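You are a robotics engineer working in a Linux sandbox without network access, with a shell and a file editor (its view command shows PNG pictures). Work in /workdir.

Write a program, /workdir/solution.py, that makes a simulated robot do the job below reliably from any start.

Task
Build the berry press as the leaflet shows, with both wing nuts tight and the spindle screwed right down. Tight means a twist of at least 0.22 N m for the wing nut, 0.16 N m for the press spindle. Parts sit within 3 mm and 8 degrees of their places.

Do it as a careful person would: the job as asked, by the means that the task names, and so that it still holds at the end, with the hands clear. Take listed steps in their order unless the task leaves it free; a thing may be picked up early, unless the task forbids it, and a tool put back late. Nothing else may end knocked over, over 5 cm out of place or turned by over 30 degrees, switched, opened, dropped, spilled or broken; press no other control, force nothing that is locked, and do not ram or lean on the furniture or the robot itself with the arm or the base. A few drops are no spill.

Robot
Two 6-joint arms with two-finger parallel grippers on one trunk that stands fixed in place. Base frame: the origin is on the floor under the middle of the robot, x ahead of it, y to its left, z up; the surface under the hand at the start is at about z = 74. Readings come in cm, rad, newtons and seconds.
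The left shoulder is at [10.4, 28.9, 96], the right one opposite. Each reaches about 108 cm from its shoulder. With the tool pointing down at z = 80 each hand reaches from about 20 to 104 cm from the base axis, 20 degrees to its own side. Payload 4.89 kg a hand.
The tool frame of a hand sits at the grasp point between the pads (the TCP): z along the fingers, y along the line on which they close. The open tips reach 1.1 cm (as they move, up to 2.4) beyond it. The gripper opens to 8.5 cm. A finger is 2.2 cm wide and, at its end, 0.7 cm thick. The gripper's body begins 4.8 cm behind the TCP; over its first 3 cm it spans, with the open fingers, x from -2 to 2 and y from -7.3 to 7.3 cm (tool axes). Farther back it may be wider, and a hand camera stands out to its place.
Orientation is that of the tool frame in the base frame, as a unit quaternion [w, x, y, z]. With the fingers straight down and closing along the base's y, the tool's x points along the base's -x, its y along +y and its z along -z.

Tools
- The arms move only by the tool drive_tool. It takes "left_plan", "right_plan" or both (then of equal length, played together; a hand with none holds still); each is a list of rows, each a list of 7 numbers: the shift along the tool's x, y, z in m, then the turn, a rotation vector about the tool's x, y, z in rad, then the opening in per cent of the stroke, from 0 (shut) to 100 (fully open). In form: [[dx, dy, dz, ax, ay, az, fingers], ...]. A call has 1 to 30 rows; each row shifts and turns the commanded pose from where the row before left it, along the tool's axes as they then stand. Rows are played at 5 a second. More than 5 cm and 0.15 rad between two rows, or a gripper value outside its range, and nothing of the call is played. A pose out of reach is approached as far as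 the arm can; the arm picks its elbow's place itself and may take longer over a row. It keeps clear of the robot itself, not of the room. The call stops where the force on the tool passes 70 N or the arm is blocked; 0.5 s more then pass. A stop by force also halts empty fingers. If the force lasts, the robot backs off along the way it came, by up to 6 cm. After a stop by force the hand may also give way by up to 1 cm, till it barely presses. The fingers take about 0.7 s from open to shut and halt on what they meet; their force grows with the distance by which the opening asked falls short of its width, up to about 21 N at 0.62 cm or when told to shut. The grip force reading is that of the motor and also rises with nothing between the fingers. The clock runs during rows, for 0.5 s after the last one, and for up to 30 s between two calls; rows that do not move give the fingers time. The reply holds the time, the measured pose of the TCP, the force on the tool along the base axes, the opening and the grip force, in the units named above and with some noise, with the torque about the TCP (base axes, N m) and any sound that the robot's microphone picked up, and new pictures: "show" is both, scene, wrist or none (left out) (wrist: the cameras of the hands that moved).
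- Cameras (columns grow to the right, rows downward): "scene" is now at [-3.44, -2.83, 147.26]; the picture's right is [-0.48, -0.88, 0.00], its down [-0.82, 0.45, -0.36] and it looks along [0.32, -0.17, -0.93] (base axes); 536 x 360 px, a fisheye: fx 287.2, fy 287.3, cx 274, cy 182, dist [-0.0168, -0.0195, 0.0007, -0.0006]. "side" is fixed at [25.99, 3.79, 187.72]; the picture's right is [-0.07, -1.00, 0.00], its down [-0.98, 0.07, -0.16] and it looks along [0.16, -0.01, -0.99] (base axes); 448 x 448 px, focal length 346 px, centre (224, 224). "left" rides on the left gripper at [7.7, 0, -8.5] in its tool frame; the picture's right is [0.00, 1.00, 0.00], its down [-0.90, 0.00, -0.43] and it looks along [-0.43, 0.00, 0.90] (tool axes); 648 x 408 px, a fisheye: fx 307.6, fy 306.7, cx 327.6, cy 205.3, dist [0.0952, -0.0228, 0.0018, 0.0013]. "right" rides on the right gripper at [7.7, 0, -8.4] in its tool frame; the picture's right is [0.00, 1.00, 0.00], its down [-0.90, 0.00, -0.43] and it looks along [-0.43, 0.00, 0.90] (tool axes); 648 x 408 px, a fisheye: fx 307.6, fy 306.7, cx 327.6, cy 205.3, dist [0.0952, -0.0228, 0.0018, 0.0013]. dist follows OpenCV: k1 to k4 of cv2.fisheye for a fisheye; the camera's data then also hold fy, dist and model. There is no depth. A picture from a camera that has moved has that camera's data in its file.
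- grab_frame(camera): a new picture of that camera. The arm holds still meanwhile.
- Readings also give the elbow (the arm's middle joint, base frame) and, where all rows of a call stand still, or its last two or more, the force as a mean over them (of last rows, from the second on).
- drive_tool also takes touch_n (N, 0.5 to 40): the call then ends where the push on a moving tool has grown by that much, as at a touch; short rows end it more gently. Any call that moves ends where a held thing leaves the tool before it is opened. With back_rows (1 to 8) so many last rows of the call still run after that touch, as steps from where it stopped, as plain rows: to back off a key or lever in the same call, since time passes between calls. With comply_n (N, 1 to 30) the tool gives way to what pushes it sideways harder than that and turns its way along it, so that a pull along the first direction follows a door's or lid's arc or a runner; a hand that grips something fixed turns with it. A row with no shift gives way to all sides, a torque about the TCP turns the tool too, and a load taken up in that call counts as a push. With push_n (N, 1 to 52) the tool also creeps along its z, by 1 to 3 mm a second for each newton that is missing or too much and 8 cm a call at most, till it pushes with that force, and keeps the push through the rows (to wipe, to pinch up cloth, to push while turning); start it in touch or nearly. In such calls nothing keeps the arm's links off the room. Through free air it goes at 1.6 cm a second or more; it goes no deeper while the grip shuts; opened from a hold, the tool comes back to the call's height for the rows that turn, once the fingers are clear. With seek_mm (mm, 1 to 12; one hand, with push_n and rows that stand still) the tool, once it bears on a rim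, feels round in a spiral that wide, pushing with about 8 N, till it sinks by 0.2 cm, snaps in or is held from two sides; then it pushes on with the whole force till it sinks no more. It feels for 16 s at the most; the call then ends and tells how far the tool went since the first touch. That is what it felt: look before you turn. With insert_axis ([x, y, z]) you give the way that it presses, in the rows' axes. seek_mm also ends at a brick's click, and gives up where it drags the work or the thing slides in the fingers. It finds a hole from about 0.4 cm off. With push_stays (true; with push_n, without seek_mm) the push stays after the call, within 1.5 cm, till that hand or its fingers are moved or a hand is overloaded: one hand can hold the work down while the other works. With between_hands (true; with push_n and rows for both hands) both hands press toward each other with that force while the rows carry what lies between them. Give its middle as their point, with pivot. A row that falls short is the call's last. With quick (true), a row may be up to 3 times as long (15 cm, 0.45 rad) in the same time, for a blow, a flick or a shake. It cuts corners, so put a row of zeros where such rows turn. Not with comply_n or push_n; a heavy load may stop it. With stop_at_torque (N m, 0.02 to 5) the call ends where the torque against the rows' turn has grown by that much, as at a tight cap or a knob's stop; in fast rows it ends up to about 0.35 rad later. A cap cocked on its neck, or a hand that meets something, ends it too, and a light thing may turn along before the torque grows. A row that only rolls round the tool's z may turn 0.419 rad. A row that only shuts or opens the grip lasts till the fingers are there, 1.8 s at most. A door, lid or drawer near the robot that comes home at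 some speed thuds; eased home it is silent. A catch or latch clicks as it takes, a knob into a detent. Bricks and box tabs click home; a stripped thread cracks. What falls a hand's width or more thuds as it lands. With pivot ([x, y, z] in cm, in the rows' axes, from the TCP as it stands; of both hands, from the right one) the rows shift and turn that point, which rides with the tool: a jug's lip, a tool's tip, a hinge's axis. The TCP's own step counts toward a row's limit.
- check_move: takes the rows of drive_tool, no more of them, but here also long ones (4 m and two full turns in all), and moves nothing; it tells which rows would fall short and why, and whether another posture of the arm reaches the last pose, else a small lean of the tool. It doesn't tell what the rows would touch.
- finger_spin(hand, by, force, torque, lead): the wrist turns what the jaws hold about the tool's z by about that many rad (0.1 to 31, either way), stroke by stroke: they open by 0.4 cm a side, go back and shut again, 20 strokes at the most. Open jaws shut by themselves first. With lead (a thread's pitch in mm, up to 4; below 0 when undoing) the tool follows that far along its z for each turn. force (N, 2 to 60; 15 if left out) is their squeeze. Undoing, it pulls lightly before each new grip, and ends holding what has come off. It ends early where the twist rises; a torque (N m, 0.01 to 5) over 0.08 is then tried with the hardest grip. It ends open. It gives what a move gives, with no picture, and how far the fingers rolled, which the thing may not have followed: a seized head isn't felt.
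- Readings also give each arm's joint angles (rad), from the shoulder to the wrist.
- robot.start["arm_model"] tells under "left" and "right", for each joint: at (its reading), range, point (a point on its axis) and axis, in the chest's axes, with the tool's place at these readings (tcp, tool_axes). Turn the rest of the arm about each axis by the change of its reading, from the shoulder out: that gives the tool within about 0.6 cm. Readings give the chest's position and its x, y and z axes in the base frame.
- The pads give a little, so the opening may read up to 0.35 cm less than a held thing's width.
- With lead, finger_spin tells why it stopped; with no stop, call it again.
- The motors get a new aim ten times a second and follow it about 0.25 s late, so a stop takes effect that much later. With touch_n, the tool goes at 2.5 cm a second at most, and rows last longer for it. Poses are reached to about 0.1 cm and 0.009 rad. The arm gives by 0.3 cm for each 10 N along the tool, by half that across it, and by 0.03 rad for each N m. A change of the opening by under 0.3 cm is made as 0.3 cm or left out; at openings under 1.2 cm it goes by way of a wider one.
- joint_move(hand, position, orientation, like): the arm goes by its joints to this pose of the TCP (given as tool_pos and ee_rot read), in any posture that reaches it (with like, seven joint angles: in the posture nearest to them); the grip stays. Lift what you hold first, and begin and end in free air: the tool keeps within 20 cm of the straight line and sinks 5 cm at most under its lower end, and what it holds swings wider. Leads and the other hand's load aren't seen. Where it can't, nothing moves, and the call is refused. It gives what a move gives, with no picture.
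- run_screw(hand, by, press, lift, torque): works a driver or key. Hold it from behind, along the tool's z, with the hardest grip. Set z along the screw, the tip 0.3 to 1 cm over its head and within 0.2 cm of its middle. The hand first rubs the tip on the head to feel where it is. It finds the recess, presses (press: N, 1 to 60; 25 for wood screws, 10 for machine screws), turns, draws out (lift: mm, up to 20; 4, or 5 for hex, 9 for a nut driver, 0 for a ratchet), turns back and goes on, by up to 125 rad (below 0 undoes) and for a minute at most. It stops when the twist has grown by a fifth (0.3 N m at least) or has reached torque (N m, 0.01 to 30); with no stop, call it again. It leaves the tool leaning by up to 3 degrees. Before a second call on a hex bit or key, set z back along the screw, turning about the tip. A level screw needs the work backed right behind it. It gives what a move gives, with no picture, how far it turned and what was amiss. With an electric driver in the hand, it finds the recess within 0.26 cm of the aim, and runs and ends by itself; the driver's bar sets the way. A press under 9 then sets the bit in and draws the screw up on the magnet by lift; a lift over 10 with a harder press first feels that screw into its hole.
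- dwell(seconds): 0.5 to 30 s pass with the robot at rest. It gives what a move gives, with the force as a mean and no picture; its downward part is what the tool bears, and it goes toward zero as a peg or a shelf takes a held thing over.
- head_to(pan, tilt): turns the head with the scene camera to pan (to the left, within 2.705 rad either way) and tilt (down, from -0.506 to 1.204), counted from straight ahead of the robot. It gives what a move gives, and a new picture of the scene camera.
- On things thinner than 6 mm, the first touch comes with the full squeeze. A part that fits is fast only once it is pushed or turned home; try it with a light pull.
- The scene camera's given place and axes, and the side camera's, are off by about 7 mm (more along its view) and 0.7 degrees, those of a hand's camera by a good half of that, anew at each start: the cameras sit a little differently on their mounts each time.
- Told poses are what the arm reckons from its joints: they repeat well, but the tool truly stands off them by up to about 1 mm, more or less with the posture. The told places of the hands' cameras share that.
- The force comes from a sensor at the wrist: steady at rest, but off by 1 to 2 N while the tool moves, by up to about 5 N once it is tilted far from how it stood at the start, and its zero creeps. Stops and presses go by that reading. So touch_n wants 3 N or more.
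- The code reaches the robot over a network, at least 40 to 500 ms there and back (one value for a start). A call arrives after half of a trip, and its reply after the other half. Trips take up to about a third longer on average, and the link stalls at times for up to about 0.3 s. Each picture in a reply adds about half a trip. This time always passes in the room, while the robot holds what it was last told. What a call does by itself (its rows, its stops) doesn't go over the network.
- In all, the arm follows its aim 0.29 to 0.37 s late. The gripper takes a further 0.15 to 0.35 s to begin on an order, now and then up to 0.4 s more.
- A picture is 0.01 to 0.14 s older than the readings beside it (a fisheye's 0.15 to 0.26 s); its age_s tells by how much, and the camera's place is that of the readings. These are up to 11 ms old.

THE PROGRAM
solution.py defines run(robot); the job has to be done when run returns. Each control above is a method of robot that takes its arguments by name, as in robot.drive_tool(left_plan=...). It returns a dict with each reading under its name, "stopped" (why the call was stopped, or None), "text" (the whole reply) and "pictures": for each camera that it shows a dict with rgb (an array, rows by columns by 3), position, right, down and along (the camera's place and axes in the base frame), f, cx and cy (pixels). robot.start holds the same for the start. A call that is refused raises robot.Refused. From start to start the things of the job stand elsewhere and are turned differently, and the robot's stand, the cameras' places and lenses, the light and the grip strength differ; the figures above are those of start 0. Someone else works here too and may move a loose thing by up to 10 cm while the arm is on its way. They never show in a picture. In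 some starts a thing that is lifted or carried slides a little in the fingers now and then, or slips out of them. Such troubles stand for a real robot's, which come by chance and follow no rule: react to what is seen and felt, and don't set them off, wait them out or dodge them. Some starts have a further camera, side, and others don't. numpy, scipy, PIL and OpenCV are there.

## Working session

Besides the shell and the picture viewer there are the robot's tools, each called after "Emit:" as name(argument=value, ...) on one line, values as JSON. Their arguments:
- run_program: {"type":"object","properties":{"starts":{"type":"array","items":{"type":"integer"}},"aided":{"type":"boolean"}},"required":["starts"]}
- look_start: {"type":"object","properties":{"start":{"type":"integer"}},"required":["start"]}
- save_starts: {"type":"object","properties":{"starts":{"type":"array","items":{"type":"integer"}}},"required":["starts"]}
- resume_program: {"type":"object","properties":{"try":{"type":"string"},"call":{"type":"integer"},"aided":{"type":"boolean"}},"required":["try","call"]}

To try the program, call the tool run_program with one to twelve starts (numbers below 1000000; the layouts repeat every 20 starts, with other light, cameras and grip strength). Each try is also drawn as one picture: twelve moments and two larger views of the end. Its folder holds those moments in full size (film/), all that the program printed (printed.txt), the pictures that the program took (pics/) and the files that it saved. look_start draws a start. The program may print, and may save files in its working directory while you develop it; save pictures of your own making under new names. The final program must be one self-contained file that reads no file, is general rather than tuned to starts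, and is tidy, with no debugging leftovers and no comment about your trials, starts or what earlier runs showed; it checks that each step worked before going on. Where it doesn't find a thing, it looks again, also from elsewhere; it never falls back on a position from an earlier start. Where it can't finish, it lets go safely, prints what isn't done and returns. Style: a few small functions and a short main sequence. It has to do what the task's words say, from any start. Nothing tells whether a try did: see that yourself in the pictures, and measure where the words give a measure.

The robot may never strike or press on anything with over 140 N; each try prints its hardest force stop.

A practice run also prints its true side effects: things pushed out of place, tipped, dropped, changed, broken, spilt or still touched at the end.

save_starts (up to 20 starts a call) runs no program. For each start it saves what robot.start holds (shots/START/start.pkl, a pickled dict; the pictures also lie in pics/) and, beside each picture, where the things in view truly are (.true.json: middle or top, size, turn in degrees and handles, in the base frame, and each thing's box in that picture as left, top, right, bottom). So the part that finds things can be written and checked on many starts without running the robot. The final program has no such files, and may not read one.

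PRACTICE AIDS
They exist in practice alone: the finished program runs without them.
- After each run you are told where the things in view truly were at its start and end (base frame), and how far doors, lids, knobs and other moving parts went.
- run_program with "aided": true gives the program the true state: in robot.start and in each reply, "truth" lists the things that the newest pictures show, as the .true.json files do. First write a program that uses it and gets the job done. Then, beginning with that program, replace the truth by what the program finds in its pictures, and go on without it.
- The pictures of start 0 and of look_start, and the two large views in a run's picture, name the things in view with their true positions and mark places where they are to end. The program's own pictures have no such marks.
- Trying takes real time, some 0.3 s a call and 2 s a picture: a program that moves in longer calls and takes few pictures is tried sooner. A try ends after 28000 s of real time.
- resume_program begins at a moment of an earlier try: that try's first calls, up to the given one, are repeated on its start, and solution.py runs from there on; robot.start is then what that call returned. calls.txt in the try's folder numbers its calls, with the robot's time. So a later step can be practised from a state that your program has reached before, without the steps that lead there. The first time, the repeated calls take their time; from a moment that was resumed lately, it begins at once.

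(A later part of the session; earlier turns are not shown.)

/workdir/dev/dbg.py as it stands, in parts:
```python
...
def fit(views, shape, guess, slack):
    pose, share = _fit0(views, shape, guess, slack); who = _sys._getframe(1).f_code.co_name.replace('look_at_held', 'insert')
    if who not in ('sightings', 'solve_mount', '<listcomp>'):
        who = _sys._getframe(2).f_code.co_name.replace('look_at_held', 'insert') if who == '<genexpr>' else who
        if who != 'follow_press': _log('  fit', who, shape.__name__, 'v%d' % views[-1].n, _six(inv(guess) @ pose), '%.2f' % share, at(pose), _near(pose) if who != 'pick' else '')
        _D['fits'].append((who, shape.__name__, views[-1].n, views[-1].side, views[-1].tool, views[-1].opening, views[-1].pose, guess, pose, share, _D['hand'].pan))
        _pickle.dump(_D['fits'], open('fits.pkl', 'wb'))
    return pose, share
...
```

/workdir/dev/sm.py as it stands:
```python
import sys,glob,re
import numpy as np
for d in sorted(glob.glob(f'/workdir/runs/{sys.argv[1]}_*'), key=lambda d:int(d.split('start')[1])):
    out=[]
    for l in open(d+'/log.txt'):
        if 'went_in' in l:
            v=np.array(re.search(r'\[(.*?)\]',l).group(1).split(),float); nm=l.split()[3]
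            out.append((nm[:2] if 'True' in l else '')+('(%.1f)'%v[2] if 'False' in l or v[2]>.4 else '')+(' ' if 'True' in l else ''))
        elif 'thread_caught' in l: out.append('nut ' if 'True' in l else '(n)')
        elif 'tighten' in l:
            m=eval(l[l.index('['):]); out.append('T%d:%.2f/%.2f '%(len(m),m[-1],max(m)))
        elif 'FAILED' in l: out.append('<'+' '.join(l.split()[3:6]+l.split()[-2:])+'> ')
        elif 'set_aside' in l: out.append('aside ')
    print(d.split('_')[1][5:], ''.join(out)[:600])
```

```bash
cd /workdir && sed -i "s/who = _sys._getframe(2).f_code.co_name.replace('look_at_held', 'insert') if who == '<genexpr>' else who/who = _sys._getframe(2).f_code.co_name.replace('look_at_held', 'insert').replace('<genexpr>', 'follow_press') if who == '<genexpr>' else who/" dev/dbg.py && cat src/*.py dev/dbg.py > solution.py && python -c "import solution"
```

```text
(no output)
```

Emit:
run_program(starts=[108,114,120,122,123,124,125,126,128,129,134,138])

```text
start 108: the program ran to its end; ended at 1439 s after 669 calls; force stops 0; side effects: none; picture: runs/030_start108/film.png
truly, at the start (base frame, cm): press pan middle [42.5, -7.2, 81.6], turned -95.0 degrees; pressing plate middle [38.7, 14.9, 76.8], turned 89.0 degrees; oak stave middle [53.4, 30.6, 78.6], turned -112.0 degrees; oak stave middle [51.6, 26.0, 78.6], turned -112.0 degrees; oak stave middle [49.7, 21.3, 78.6], turned -112.0 degrees; oak stave middle [47.8, 16.7, 78.6], turned -112.0 degrees; oak stave middle [58.3, 28.6, 78.6], turned -112.0 degrees; oak stave middle [56.4, 24.0, 78.6], turned -112.0 degrees; oak stave middle [54.5, 19.4, 78.6], turned -112.0 degrees; oak stave middle [52.6, 14.7, 78.6], turned -112.0 degrees; steel hoop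 middle [49.5, -32.6, 74.9], turned 84.0 degrees; press beam middle [26.8, -7.9, 75.1], turned -99.0 degrees; wing nut middle [34.7, -33.2, 75.1], turned -169.0 degrees; wing nut middle [24.3, -32.5, 75.1], turned 13.0 degrees; press spindle middle [35.7, -52.0, 75.6], turned -171.0 degrees; press leaflet middle [71.4, -16.7, 87.3], turned -87.0 degrees
truly, at the end (base frame, cm): press pan middle [42.5, -7.2, 81.6], turned -95.0 degrees; pressing plate middle [43.8, -7.4, 80.2], turned 84.0 degrees; oak stave middle [48.9, -7.8, 79.4], turned 85.0 degrees; oak stave middle [47.0, -11.3, 79.4], turned -140.0 degrees; oak stave middle [44.2, -2.1, 79.4], turned 175.0 degrees; oak stave middle [43.2, -12.5, 79.4], turned -5.0 degrees; oak stave middle [39.7, -10.6, 79.4], turned 130.0 degrees; oak stave middle [38.5, -6.8, 79.4], turned 85.0 degrees; oak stave middle [40.4, -3.3, 79.4], turned -140.0 degrees; oak stave middle [47.7, -4.0, 79.4], turned 130.0 degrees; steel hoop middle [43.7, -7.3, 82.8], turned 170.0 degrees; press beam middle [43.8, -7.2, 87.3], turned -95.0 degrees; wing nut middle [42.8, -17.6, 89.1], turned -91.0 degrees; wing nut middle [44.7, 3.1, 89.1], turned 117.0 degrees; press spindle middle [43.8, -7.2, 87.3], turned -155.0 degrees; spindle block middle [42.0, -46.0, 76.8], turned -90.0 degrees
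The press is built.

start 114: the program ran to its end; ended at 1515 s after 656 calls; force stops 0; side effects: none; picture: runs/030_start114/film.png
truly, at the start (base frame, cm): press pan middle [41.6, -7.2, 81.6], turned -89.0 degrees; pressing plate middle [30.5, 12.4, 76.8], turned -11.0 degrees; oak stave middle [48.7, 28.3, 78.6], turned -89.0 degrees; oak stave middle [48.8, 23.3, 78.6], turned -89.0 degrees; oak stave middle [49.0, 18.3, 78.6], turned -89.0 degrees; oak stave middle [49.1, 13.3, 78.6], turned -89.0 degrees; oak stave middle [53.9, 28.4, 78.6], turned -89.0 degrees; oak stave middle [54.0, 23.4, 78.6], turned -89.0 degrees; oak stave middle [54.2, 18.4, 78.6], turned -89.0 degrees; oak stave middle [54.3, 13.4, 78.6], turned -89.0 degrees; steel hoop middle [49.8, -29.9, 74.9], turned 126.0 degrees; press beam middle [25.3, -10.6, 75.1], turned -99.0 degrees; wing nut middle [35.8, -30.2, 75.1], turned 11.0 degrees; wing nut middle [25.1, -43.7, 75.1], turned -156.0 degrees; press spindle middle [57.6, -51.4, 75.6], turned 155.0 degrees; press leaflet middle [75.9, -5.7, 87.3], turned -92.0 degrees
truly, at the end (base frame, cm): press pan middle [41.7, -7.3, 81.6], turned -89.0 degrees; pressing plate middle [42.9, -7.2, 80.2], turned -10.0 degrees; oak stave middle [37.7, -7.3, 79.4], turned -89.0 degrees; oak stave middle [39.2, -3.6, 79.4], turned 46.0 degrees; oak stave middle [43.0, -12.4, 79.4], turned 1.0 degrees; oak stave middle [42.8, -2.0, 79.4], turned 1.0 degrees; oak stave middle [46.5, -3.5, 79.4], turned -44.0 degrees; oak stave middle [48.1, -7.1, 79.4], turned -89.0 degrees; oak stave middle [46.6, -10.9, 79.4], turned 46.0 degrees; oak stave middle [39.3, -11.0, 79.4], turned -44.0 degrees; steel hoop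 middle [42.9, -7.2, 82.8], turned -143.0 degrees; press beam middle [42.9, -7.2, 87.3], turned -89.0 degrees; wing nut middle [42.7, 3.2, 89.1], turned 121.0 degrees; wing nut middle [43.1, -17.6, 89.1], turned -92.0 degrees; press spindle middle [42.9, -7.2, 87.3], turned -134.0 degrees; spindle block middle [42.0, -46.0, 76.8], turned -90.0 degrees
Trying again: the wing nut slipped out.
The press is built.

start 120: the program ran to its end; ended at 1311 s after 587 calls; force stops 0; side effects: none; picture: runs/030_start120/film.png
truly, at the start (base frame, cm): press pan middle [45.4, -1.0, 81.6], turned -84.0 degrees; pressing plate middle [28.0, 23.0, 76.8], turned -179.0 degrees; oak stave middle [45.5, 38.2, 78.6], turned -75.0 degrees; oak stave middle [46.8, 33.4, 78.6], turned -75.0 degrees; oak stave middle [48.1, 28.6, 78.6], turned -75.0 degrees; oak stave middle [49.4, 23.7, 78.6], turned -75.0 degrees; oak stave middle [50.5, 39.6, 78.6], turned -75.0 degrees; oak stave middle [51.8, 34.7, 78.6], turned -75.0 degrees; oak stave middle [53.1, 29.9, 78.6], turned -75.0 degrees; oak stave middle [54.4, 25.1, 78.6], turned -75.0 degrees; steel hoop middle [54.2, -29.4, 74.9], turned -101.0 degrees; press beam middle [23.7, -1.0, 75.1], turned 112.0 degrees; wing nut middle [25.6, -22.4, 75.1], turned -66.0 degrees; wing nut middle [33.9, -30.0, 75.1], turned -133.0 degrees; press spindle middle [27.4, -44.9, 75.6], turned -175.0 degrees; stave rack middle [49.9, 31.6, 75.2], turned -75.0 degrees
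truly, at the end (base frame, cm): press pan middle [45.4, -1.0, 81.6], turned -84.0 degrees; pressing plate middle [46.8, -0.8, 80.2], turned 158.0 degrees; oak stave middle [41.5, -1.4, 79.4], turned -84.0 degrees; oak stave middle [42.7, 2.5, 79.4], turned 51.0 degrees; oak stave middle [47.2, -6.0, 79.4], turned 6.0 degrees; oak stave middle [46.2, 4.3, 79.4], turned 6.0 degrees; oak stave middle [50.0, 3.2, 79.4], turned -39.0 degrees; oak stave middle [51.9, -0.3, 79.4], turned -84.0 degrees; oak stave middle [50.7, -4.1, 79.4], turned 50.0 degrees; oak stave middle [43.4, -4.9, 79.4], turned -39.0 degrees; steel hoop middle [46.7, -0.8, 82.8], turned -5.0 degrees; press beam middle [46.7, -0.8, 87.3], turned 95.0 degrees; wing nut middle [47.7, -11.2, 89.1], turned -74.0 degrees; wing nut middle [45.7, 9.5, 89.1], turned -66.0 degrees; press spindle middle [46.7, -0.8, 87.3], turned -106.0 degrees; spindle block middle [42.0, -36.0, 76.8], turned -90.0 degrees
The press is built.

start 122: the program ran to its end; ended at 1568 s after 662 calls; force stops 0; side effects: none; picture: runs/030_start122/film.png
truly, at the start (base frame, cm): press pan middle [45.7, -1.3, 81.6], turned -94.0 degrees; pressing plate middle [29.1, 24.3, 76.8], turned -70.0 degrees; oak stave middle [42.3, 33.8, 78.6], turned -98.0 degrees; oak stave middle [41.6, 28.8, 78.6], turned -98.0 degrees; oak stave middle [40.9, 23.9, 78.6], turned -98.0 degrees; oak stave middle [40.2, 18.9, 78.6], turned -98.0 degrees; oak stave middle [47.5, 33.0, 78.6], turned -98.0 degrees; oak stave middle [46.8, 28.1, 78.6], turned -98.0 degrees; oak stave middle [46.0, 23.1, 78.6], turned -98.0 degrees; oak stave middle [45.3, 18.2, 78.6], turned -98.0 degrees; steel hoop middle [45.8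, -27.9, 74.9], turned -97.0 degrees; press beam middle [25.5, -1.5, 75.1], turned -106.0 degrees; wing nut middle [27.9, -23.5, 75.1], turned -62.0 degrees; wing nut middle [23.5, -34.4, 75.1], turned -59.0 degrees; press spindle middle [54.5, -46.5, 75.6], turned -134.0 degrees; press leaflet middle [75.0, -17.3, 87.3], turned -93.0 degrees
truly, at the end (base frame, cm): press pan middle [45.7, -1.3, 81.6], turned -94.0 degrees; pressing plate middle [47.1, -1.4, 80.2], turned -104.0 degrees; oak stave middle [41.8, -1.1, 79.4], turned 86.0 degrees; oak stave middle [43.5, 2.5, 79.4], turned -139.0 degrees; oak stave middle [46.7, -6.6, 79.4], turned 175.0 degrees; oak stave middle [47.3, 3.8, 79.4], turned -4.0 degrees; oak stave middle [50.9, 2.0, 79.4], turned 131.0 degrees; oak stave middle [52.2, -1.7, 79.4], turned 86.0 degrees; oak stave middle [50.4, -5.3, 79.4], turned -139.0 degrees; oak stave middle [43.0, -4.8, 79.4], turned -49.0 degrees; steel hoop middle [46.9, -1.4, 82.8], turned -12.0 degrees; press beam middle [46.9, -1.4, 87.3], turned -94.0 degrees; wing nut middle [46.3, -11.8, 89.1], turned -85.0 degrees; wing nut middle [47.6, 9.0, 89.1], turned 112.0 degrees; press spindle middle [46.9, -1.4, 87.3], turned -144.0 degrees; spindle block middle [42.0, -41.0, 76.8], turned -90.0 degrees
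Trying again: the wing nut is no longer where it was.
The press is built.

start 123: the program ran to its end; ended at 1341 s after 596 calls; force stops 0; side effects: none; picture: runs/030_start123/film.png
truly, at the start (base frame, cm): press pan middle [47.7, -8.8, 81.6], turned -175.0 degrees; pressing plate middle [35.8, 24.7, 76.8], turned -129.0 degrees; oak stave middle [50.1, 30.1, 78.6], turned -76.0 degrees; oak stave middle [51.3, 25.3, 78.6], turned -76.0 degrees; oak stave middle [52.5, 20.4, 78.6], turned -76.0 degrees; oak stave middle [53.7, 15.6, 78.6], turned -76.0 degrees; oak stave middle [55.1, 31.4, 78.6], turned -76.0 degrees; oak stave middle [56.4, 26.5, 78.6], turned -76.0 degrees; oak stave middle [57.6, 21.7, 78.6], turned -76.0 degrees; oak stave middle [58.8, 16.8, 78.6], turned -76.0 degrees; steel hoop middle [54.3, -33.8, 74.9], turned -177.0 degrees; press beam middle [31.1, -12.0, 75.1], turned -87.0 degrees; wing nut middle [41.4, -29.8, 75.1], turned 161.0 degrees; wing nut middle [41.9, -35.2, 75.1], turned 134.0 degrees; press spindle middle [62.5, -48.6, 75.6], turned -134.0 degrees; press leaflet middle [80.9, -8.0, 87.3], turned -85.0 degrees
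truly, at the end (base frame, cm): press pan middle [47.7, -8.8, 81.6], turned -175.0 degrees; pressing plate middle [47.8, -10.0, 80.2], turned 176.0 degrees; oak stave middle [47.3, -4.9, 79.4], turned 5.0 degrees; oak stave middle [51.2, -6.1, 79.4], turned -40.0 degrees; oak stave middle [42.7, -10.5, 79.4], turned -85.0 degrees; oak stave middle [53.0, -9.6, 79.4], turned -85.0 degrees; oak stave middle [51.8, -13.4, 79.4], turned 50.0 degrees; oak stave middle [48.3, -15.2, 79.4], turned 5.0 degrees; oak stave middle [44.5, -14.1, 79.4], turned -40.0 degrees; oak stave middle [43.8, -6.8, 79.4], turned 50.0 degrees; steel hoop middle [47.8, -10.0, 82.8], turned -173.0 degrees; press beam middle [47.9, -10.0, 87.3], turned -175.0 degrees; wing nut middle [37.5, -11.0, 89.1], turned 104.0 degrees; wing nut middle [58.2, -9.1, 89.1], turned 94.0 degrees; press spindle middle [47.9, -10.0, 87.3], turned -152.0 degrees; spindle block middle [47.0, -46.0, 76.8], turned -90.0 degrees
Trying again: the beam is no longer where it was.
The press is built.

start 124: the program ran to its end; ended at 1391 s after 628 calls; force stops 0; side effects: none; picture: runs/030_start124/film.png
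truly, at the start (base frame, cm): press pan middle [57.4, -4.5, 81.6], turned -178.0 degrees; pressing plate middle [43.0, 23.1, 76.8], turned 48.0 degrees; oak stave middle [62.3, 29.9, 78.6], turned -93.0 degrees; oak stave middle [62.0, 24.9, 78.6], turned -93.0 degrees; oak stave middle [61.7, 19.9, 78.6], turned -93.0 degrees; oak stave middle [61.4, 14.9, 78.6], turned -93.0 degrees; oak stave middle [67.5, 29.6, 78.6], turned -93.0 degrees; oak stave middle [67.2, 24.6, 78.6], turned -93.0 degrees; oak stave middle [66.9, 19.6, 78.6], turned -93.0 degrees; oak stave middle [66.6, 14.6, 78.6], turned -93.0 degrees; steel hoop middle [60.9, -28.9, 74.9], turned 155.0 degrees; press beam middle [34.2, 1.8, 75.1], turned 80.0 degrees; wing nut middle [37.5, -23.1, 75.1], turned 96.0 degrees; wing nut middle [39.6, -35.9, 75.1], turned 12.0 degrees; press spindle middle [67.0, -56.2, 75.6], turned -71.0 degrees; press leaflet middle [83.4, -13.5, 87.3], turned -89.0 degrees
truly, at the end (base frame, cm): press pan middle [57.4, -4.5, 81.6], turned -178.0 degrees; pressing plate middle [57.5, -5.7, 80.2], turned 20.0 degrees; oak stave middle [57.2, -0.6, 79.4], turned -178.0 degrees; oak stave middle [61.0, -2.0, 79.4], turned -43.0 degrees; oak stave middle [52.2, -6.0, 79.4], turned -88.0 degrees; oak stave middle [62.6, -5.6, 79.4], turned -88.0 degrees; oak stave middle [61.2, -9.3, 79.4], turned -133.0 degrees; oak stave middle [57.6, -10.9, 79.4], turned 2.0 degrees; oak stave middle [53.9, -9.6, 79.4], turned -43.0 degrees; oak stave middle [53.6, -2.3, 79.4], turned 47.0 degrees; steel hoop middle [57.5, -5.7, 82.8], turned 158.0 degrees; press beam middle [57.4, -5.8, 87.3], turned -178.0 degrees; wing nut middle [67.8, -5.4, 89.1], turned 100.0 degrees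; wing nut middle [47.0, -6.1, 89.1], turned 103.0 degrees; press spindle middle [57.4, -5.8, 87.3], turned -154.0 degrees; spindle block middle [52.0, -46.0, 76.8], turned -90.0 degrees
Trying again: the hoop is no longer where it was.
Trying again: the wing nut slipped out.
The press is built.

start 125: the program ran to its end; ended at 1415 s after 658 calls; force stops 0; side effects: none; picture: runs/030_start125/film.png
truly, at the start (base frame, cm): press pan middle [51.9, -8.4, 81.6], turned -103.0 degrees; pressing plate middle [32.7, 19.8, 76.8], turned 97.0 degrees; oak stave middle [53.7, 29.1, 78.6], turned -116.0 degrees; oak stave middle [51.5, 24.6, 78.6], turned -116.0 degrees; oak stave middle [49.3, 20.1, 78.6], turned -116.0 degrees; oak stave middle [47.1, 15.6, 78.6], turned -116.0 degrees; oak stave middle [58.4, 26.8, 78.6], turned -116.0 degrees; oak stave middle [56.2, 22.3, 78.6], turned -116.0 degrees; oak stave middle [54.0, 17.8, 78.6], turned -116.0 degrees; oak stave middle [51.7, 13.3, 78.6], turned -116.0 degrees; steel hoop middle [55.4, -32.5, 74.9], turned -26.0 degrees; press beam middle [28.6, -1.7, 75.1], turned -83.0 degrees; wing nut middle [36.2, -25.7, 75.1], turned -170.0 degrees; wing nut middle [34.7, -35.0, 75.1], turned 155.0 degrees; press spindle middle [55.7, -49.3, 75.6], turned 60.0 degrees; stave rack middle [52.7, 21.2, 75.2], turned -116.0 degrees
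truly, at the end (base frame, cm): press pan middle [51.9, -8.4, 81.6], turned -103.0 degrees; pressing plate middle [53.0, -8.7, 80.2], turned 89.0 degrees; oak stave middle [48.0, -7.5, 79.4], turned 77.0 degrees; oak stave middle [50.3, -4.3, 79.4], turned -148.0 degrees; oak stave middle [51.9, -13.8, 79.4], turned 167.0 degrees; oak stave middle [54.3, -3.7, 79.4], turned 167.0 degrees; oak stave middle [57.5, -6.0, 79.4], turned 122.0 degrees; oak stave middle [58.1, -9.8, 79.4], turned 77.0 degrees; oak stave middle [55.8, -13.1, 79.4], turned -148.0 degrees; oak stave middle [48.7, -11.5, 79.4], turned 122.0 degrees; steel hoop middle [53.1, -8.7, 82.8], turned 51.0 degrees; press beam middle [53.0, -8.6, 87.3], turned -103.0 degrees; wing nut middle [55.4, 1.4, 89.1], turned -124.0 degrees; wing nut middle [50.8, -18.9, 89.1], turned 81.0 degrees; press spindle middle [53.0, -8.6, 87.3], turned -164.0 degrees; spindle block middle [47.0, -46.0, 76.8], turned -90.0 degrees
Trying again: the left hand was stopped or lost its load on the way.
The press is built.

start 126: the program ran to its end; ended at 1390 s after 612 calls; force stops 0; side effects: none; picture: runs/030_start126/film.png
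truly, at the start (base frame, cm): press pan middle [59.1, -7.2, 81.6], turned -4.0 degrees; pressing plate middle [52.1, 13.8, 76.8], turned 116.0 degrees; oak stave middle [68.3, 28.3, 78.6], turned -103.0 degrees; oak stave middle [67.2, 23.5, 78.6], turned -103.0 degrees; oak stave middle [66.1, 18.6, 78.6], turned -103.0 degrees; oak stave middle [65.1, 13.7, 78.6], turned -103.0 degrees; oak stave middle [73.4, 27.2, 78.6], turned -103.0 degrees; oak stave middle [72.3, 22.3, 78.6], turned -103.0 degrees; oak stave middle [71.2, 17.4, 78.6], turned -103.0 degrees; oak stave middle [70.1, 12.6, 78.6], turned -103.0 degrees; steel hoop middle [58.2, -29.8, 74.9], turned -65.0 degrees; press beam middle [39.5, -5.7, 75.1], turned -92.0 degrees; wing nut middle [44.1, -26.3, 75.1], turned 99.0 degrees; wing nut middle [38.6, -28.4, 75.1], turned 158.0 degrees; press spindle middle [42.6, -42.8, 75.6], turned 60.0 degrees; stave rack middle [69.2, 20.5, 75.2], turned -103.0 degrees
truly, at the end (base frame, cm): press pan middle [59.1, -7.2, 81.6], turned -4.0 degrees; pressing plate middle [59.3, -5.9, 80.2], turned 112.0 degrees; oak stave middle [58.8, -11.2, 79.4], turned 176.0 degrees; oak stave middle [55.3, -9.4, 79.4], turned 131.0 degrees; oak stave middle [64.4, -6.3, 79.4], turned 86.0 degrees; oak stave middle [54.0, -5.6, 79.4], turned -94.0 degrees; oak stave middle [55.8, -2.0, 79.4], turned -140.0 degrees; oak stave middle [59.5, -0.7, 79.4], turned 176.0 degrees; oak stave middle [63.1, -2.5, 79.4], turned 131.0 degrees; oak stave middle [62.6, -9.9, 79.4], turned 41.0 degrees; steel hoop middle [59.3, -5.9, 82.8], turned -68.0 degrees; press beam middle [59.2, -5.9, 87.3], turned 176.0 degrees; wing nut middle [69.6, -6.7, 89.1], turned 63.0 degrees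; wing nut middle [48.8, -5.2, 89.1], turned 71.0 degrees; press spindle middle [59.2, -5.9, 87.3], turned -149.0 degrees; spindle block middle [57.0, -46.0, 76.8], turned -90.0 degrees
The press is built.

start 128: the program ran to its end; ended at 1375 s after 647 calls; force stops 0; side effects: none; picture: runs/030_start128/film.png
truly, at the start (base frame, cm): press pan middle [42.5, -7.2, 81.6], turned -95.0 degrees; pressing plate middle [38.7, 14.9, 76.8], turned 89.0 degrees; oak stave middle [53.4, 30.6, 78.6], turned -112.0 degrees; oak stave middle [51.6, 26.0, 78.6], turned -112.0 degrees; oak stave middle [49.7, 21.3, 78.6], turned -112.0 degrees; oak stave middle [47.8, 16.7, 78.6], turned -112.0 degrees; oak stave middle [58.3, 28.6, 78.6], turned -112.0 degrees; oak stave middle [56.4, 24.0, 78.6], turned -112.0 degrees; oak stave middle [54.5, 19.4, 78.6], turned -112.0 degrees; oak stave middle [52.6, 14.7, 78.6], turned -112.0 degrees; steel hoop middle [49.5, -32.6, 74.9], turned 84.0 degrees; press beam middle [26.8, -7.9, 75.1], turned -99.0 degrees; wing nut middle [34.7, -33.2, 75.1], turned -169.0 degrees; wing nut middle [24.3, -32.5, 75.1], turned 13.0 degrees; press spindle middle [35.7, -52.0, 75.6], turned -171.0 degrees; press leaflet middle [71.4, -16.7, 87.3], turned -87.0 degrees
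truly, at the end (base frame, cm): press pan middle [42.5, -7.2, 81.6], turned -95.0 degrees; pressing plate middle [43.9, -7.3, 80.2], turned 84.0 degrees; oak stave middle [38.6, -6.8, 79.4], turned 84.0 degrees; oak stave middle [40.5, -3.3, 79.4], turned -140.0 degrees; oak stave middle [43.3, -12.4, 79.4], turned 175.0 degrees; oak stave middle [44.2, -2.1, 79.4], turned -5.0 degrees; oak stave middle [47.8, -3.9, 79.4], turned 130.0 degrees; oak stave middle [48.9, -7.8, 79.4], turned 84.0 degrees; oak stave middle [47.1, -11.3, 79.4], turned -141.0 degrees; oak stave middle [39.8, -10.6, 79.4], turned 130.0 degrees; steel hoop middle [43.8, -7.2, 82.8], turned 168.0 degrees; press beam middle [43.7, -7.3, 87.3], turned -96.0 degrees; wing nut middle [44.7, 3.1, 89.1], turned -67.0 degrees; wing nut middle [42.8, -17.6, 89.1], turned 96.0 degrees; press spindle middle [43.7, -7.3, 87.3], turned -137.0 degrees; spindle block middle [42.0, -46.0, 76.8], turned -90.0 degrees
Trying again: there is no room to grip the spindle.
The press is built.

start 129: the program ran to its end; ended at 1491 s after 625 calls; force stops 0; side effects: none; picture: runs/030_start129/film.png
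truly, at the start (base frame, cm): press pan middle [50.3, -9.7, 81.6], turned 72.0 degrees; pressing plate middle [35.1, 21.4, 76.8], turned -143.0 degrees; oak stave middle [51.0, 22.3, 78.6], turned -58.0 degrees; oak stave middle [53.6, 18.0, 78.6], turned -58.0 degrees; oak stave middle [56.2, 13.8, 78.6], turned -58.0 degrees; oak stave middle [58.9, 9.5, 78.6], turned -58.0 degrees; oak stave middle [55.4, 25.0, 78.6], turned -58.0 degrees; oak stave middle [58.1, 20.8, 78.6], turned -58.0 degrees; oak stave middle [60.7, 16.5, 78.6], turned -58.0 degrees; oak stave middle [63.3, 12.2, 78.6], turned -58.0 degrees; steel hoop middle [47.7, -33.6, 74.9], turned 84.0 degrees; press beam middle [31.7, 1.5, 75.1], turned 96.0 degrees; wing nut middle [36.8, -28.4, 75.1], turned -59.0 degrees; wing nut middle [28.3, -27.3, 75.1], turned -52.0 degrees; press spindle middle [56.3, -54.1, 75.6], turned -108.0 degrees; stave rack middle [57.1, 17.3, 75.2], turned -58.0 degrees
truly, at the end (base frame, cm): press pan middle [50.3, -9.7, 81.6], turned 72.0 degrees; pressing plate middle [49.1, -9.4, 80.2], turned 169.0 degrees; oak stave middle [44.2, -7.7, 79.4], turned -108.0 degrees; oak stave middle [46.7, -4.7, 79.4], turned 27.0 degrees; oak stave middle [47.4, -14.2, 79.4], turned -18.0 degrees; oak stave middle [50.7, -4.4, 79.4], turned -18.0 degrees; oak stave middle [53.7, -7.0, 79.4], turned -63.0 degrees; oak stave middle [54.1, -10.9, 79.4], turned -109.0 degrees; oak stave middle [51.4, -13.9, 79.4], turned 26.0 degrees; oak stave middle [44.4, -11.6, 79.4], turned -63.0 degrees; steel hoop middle [49.1, -9.2, 82.8], turned 156.0 degrees; press beam middle [49.1, -9.2, 87.3], turned 72.0 degrees; wing nut middle [52.3, 0.6, 89.1], turned -70.0 degrees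; wing nut middle [45.8, -19.2, 89.1], turned -85.0 degrees; press spindle middle [49.1, -9.2, 87.3], turned -61.0 degrees; spindle block middle [55.5, -47.8, 76.8], turned -67.0 degrees
Trying again: the beam is no longer where it was.
The press is built.

start 134: the program ran to its end; ended at 1447 s after 640 calls; force stops 0; side effects: none; picture: runs/030_start134/film.png
truly, at the start (base frame, cm): press pan middle [41.6, -7.2, 81.6], turned -89.0 degrees; pressing plate middle [30.5, 12.4, 76.8], turned -11.0 degrees; oak stave middle [48.7, 28.3, 78.6], turned -89.0 degrees; oak stave middle [48.8, 23.3, 78.6], turned -89.0 degrees; oak stave middle [49.0, 18.3, 78.6], turned -89.0 degrees; oak stave middle [49.1, 13.3, 78.6], turned -89.0 degrees; oak stave middle [53.9, 28.4, 78.6], turned -89.0 degrees; oak stave middle [54.0, 23.4, 78.6], turned -89.0 degrees; oak stave middle [54.2, 18.4, 78.6], turned -89.0 degrees; oak stave middle [54.3, 13.4, 78.6], turned -89.0 degrees; steel hoop middle [49.8, -29.9, 74.9], turned 126.0 degrees; press beam middle [25.3, -10.6, 75.1], turned -99.0 degrees; wing nut middle [35.8, -30.2, 75.1], turned 11.0 degrees; wing nut middle [25.1, -43.7, 75.1], turned -156.0 degrees; press spindle middle [57.6, -51.4, 75.6], turned 155.0 degrees; stave rack middle [51.5, 20.9, 75.2], turned -89.0 degrees
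truly, at the end (base frame, cm): press pan middle [41.6, -7.3, 81.6], turned -89.0 degrees; pressing plate middle [42.8, -7.2, 80.2], turned -10.0 degrees; oak stave middle [37.7, -7.3, 79.4], turned -90.0 degrees; oak stave middle [39.1, -3.6, 79.4], turned 46.0 degrees; oak stave middle [42.9, -12.4, 79.4], turned 1.0 degrees; oak stave middle [42.8, -2.1, 79.4], turned 1.0 degrees; oak stave middle [46.5, -3.5, 79.4], turned -44.0 degrees; oak stave middle [48.1, -7.1, 79.4], turned -89.0 degrees; oak stave middle [46.6, -10.8, 79.4], turned 46.0 degrees; oak stave middle [39.3, -11.0, 79.4], turned -44.0 degrees; steel hoop middle [42.9, -7.2, 82.8], turned -143.0 degrees; press beam middle [42.9, -7.2, 87.3], turned -89.0 degrees; wing nut middle [42.7, 3.2, 89.1], turned 118.0 degrees; wing nut middle [43.1, -17.6, 89.1], turned -90.0 degrees; press spindle middle [42.9, -7.2, 87.3], turned -138.0 degrees; spindle block middle [42.0, -46.0, 76.8], turned -90.0 degrees
The press is built.

start 138: the program ran to its end; ended at 1298 s after 608 calls; force stops 0; side effects: none; picture: runs/030_start138/film.png
truly, at the start (base frame, cm): press pan middle [56.7, -7.2, 81.6], turned -97.0 degrees; pressing plate middle [44.5, 24.9, 76.8], turned -116.0 degrees; oak stave middle [63.2, 29.0, 78.6], turned -88.0 degrees; oak stave middle [63.3, 24.0, 78.6], turned -88.0 degrees; oak stave middle [63.5, 19.0, 78.6], turned -88.0 degrees; oak stave middle [63.6, 14.0, 78.6], turned -88.0 degrees; oak stave middle [68.4, 29.2, 78.6], turned -88.0 degrees; oak stave middle [68.5, 24.2, 78.6], turned -88.0 degrees; oak stave middle [68.7, 19.2, 78.6], turned -88.0 degrees; oak stave middle [68.8, 14.2, 78.6], turned -88.0 degrees; steel hoop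 middle [52.9, -30.9, 74.9], turned 105.0 degrees; press beam middle [38.9, -4.7, 75.1], turned 102.0 degrees; wing nut middle [44.3, -44.6, 75.1], turned 150.0 degrees; wing nut middle [35.0, -28.3, 75.1], turned 174.0 degrees; press spindle middle [35.0, -48.0, 75.6], turned -118.0 degrees; stave rack middle [66.0, 21.6, 75.2], turned -88.0 degrees
truly, at the end (base frame, cm): press pan middle [56.7, -7.2, 81.6], turned -97.0 degrees; pressing plate middle [58.1, -7.3, 80.2], turned -153.0 degrees; oak stave middle [52.8, -6.7, 79.4], turned -97.0 degrees; oak stave middle [54.8, -3.2, 79.4], turned 38.0 degrees; oak stave middle [57.3, -12.5, 79.4], turned -7.0 degrees; oak stave middle [58.6, -2.2, 79.4], turned -7.0 degrees; oak stave middle [62.1, -4.1, 79.4], turned -52.0 degrees; oak stave middle [63.2, -8.0, 79.4], turned -97.0 degrees; oak stave middle [61.2, -11.4, 79.4], turned 38.0 degrees; oak stave middle [53.9, -10.6, 79.4], turned -52.0 degrees; steel hoop middle [58.0, -7.3, 82.8], turned -143.0 degrees; press beam middle [57.9, -7.3, 87.3], turned 83.0 degrees; wing nut middle [56.7, -17.7, 89.1], turned -88.0 degrees; wing nut middle [59.3, 3.0, 89.1], turned 113.0 degrees; press spindle middle [57.9, -7.3, 87.3], turned -149.0 degrees; spindle block middle [52.0, -46.0, 76.8], turned -90.0 degrees
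The press is built.
```

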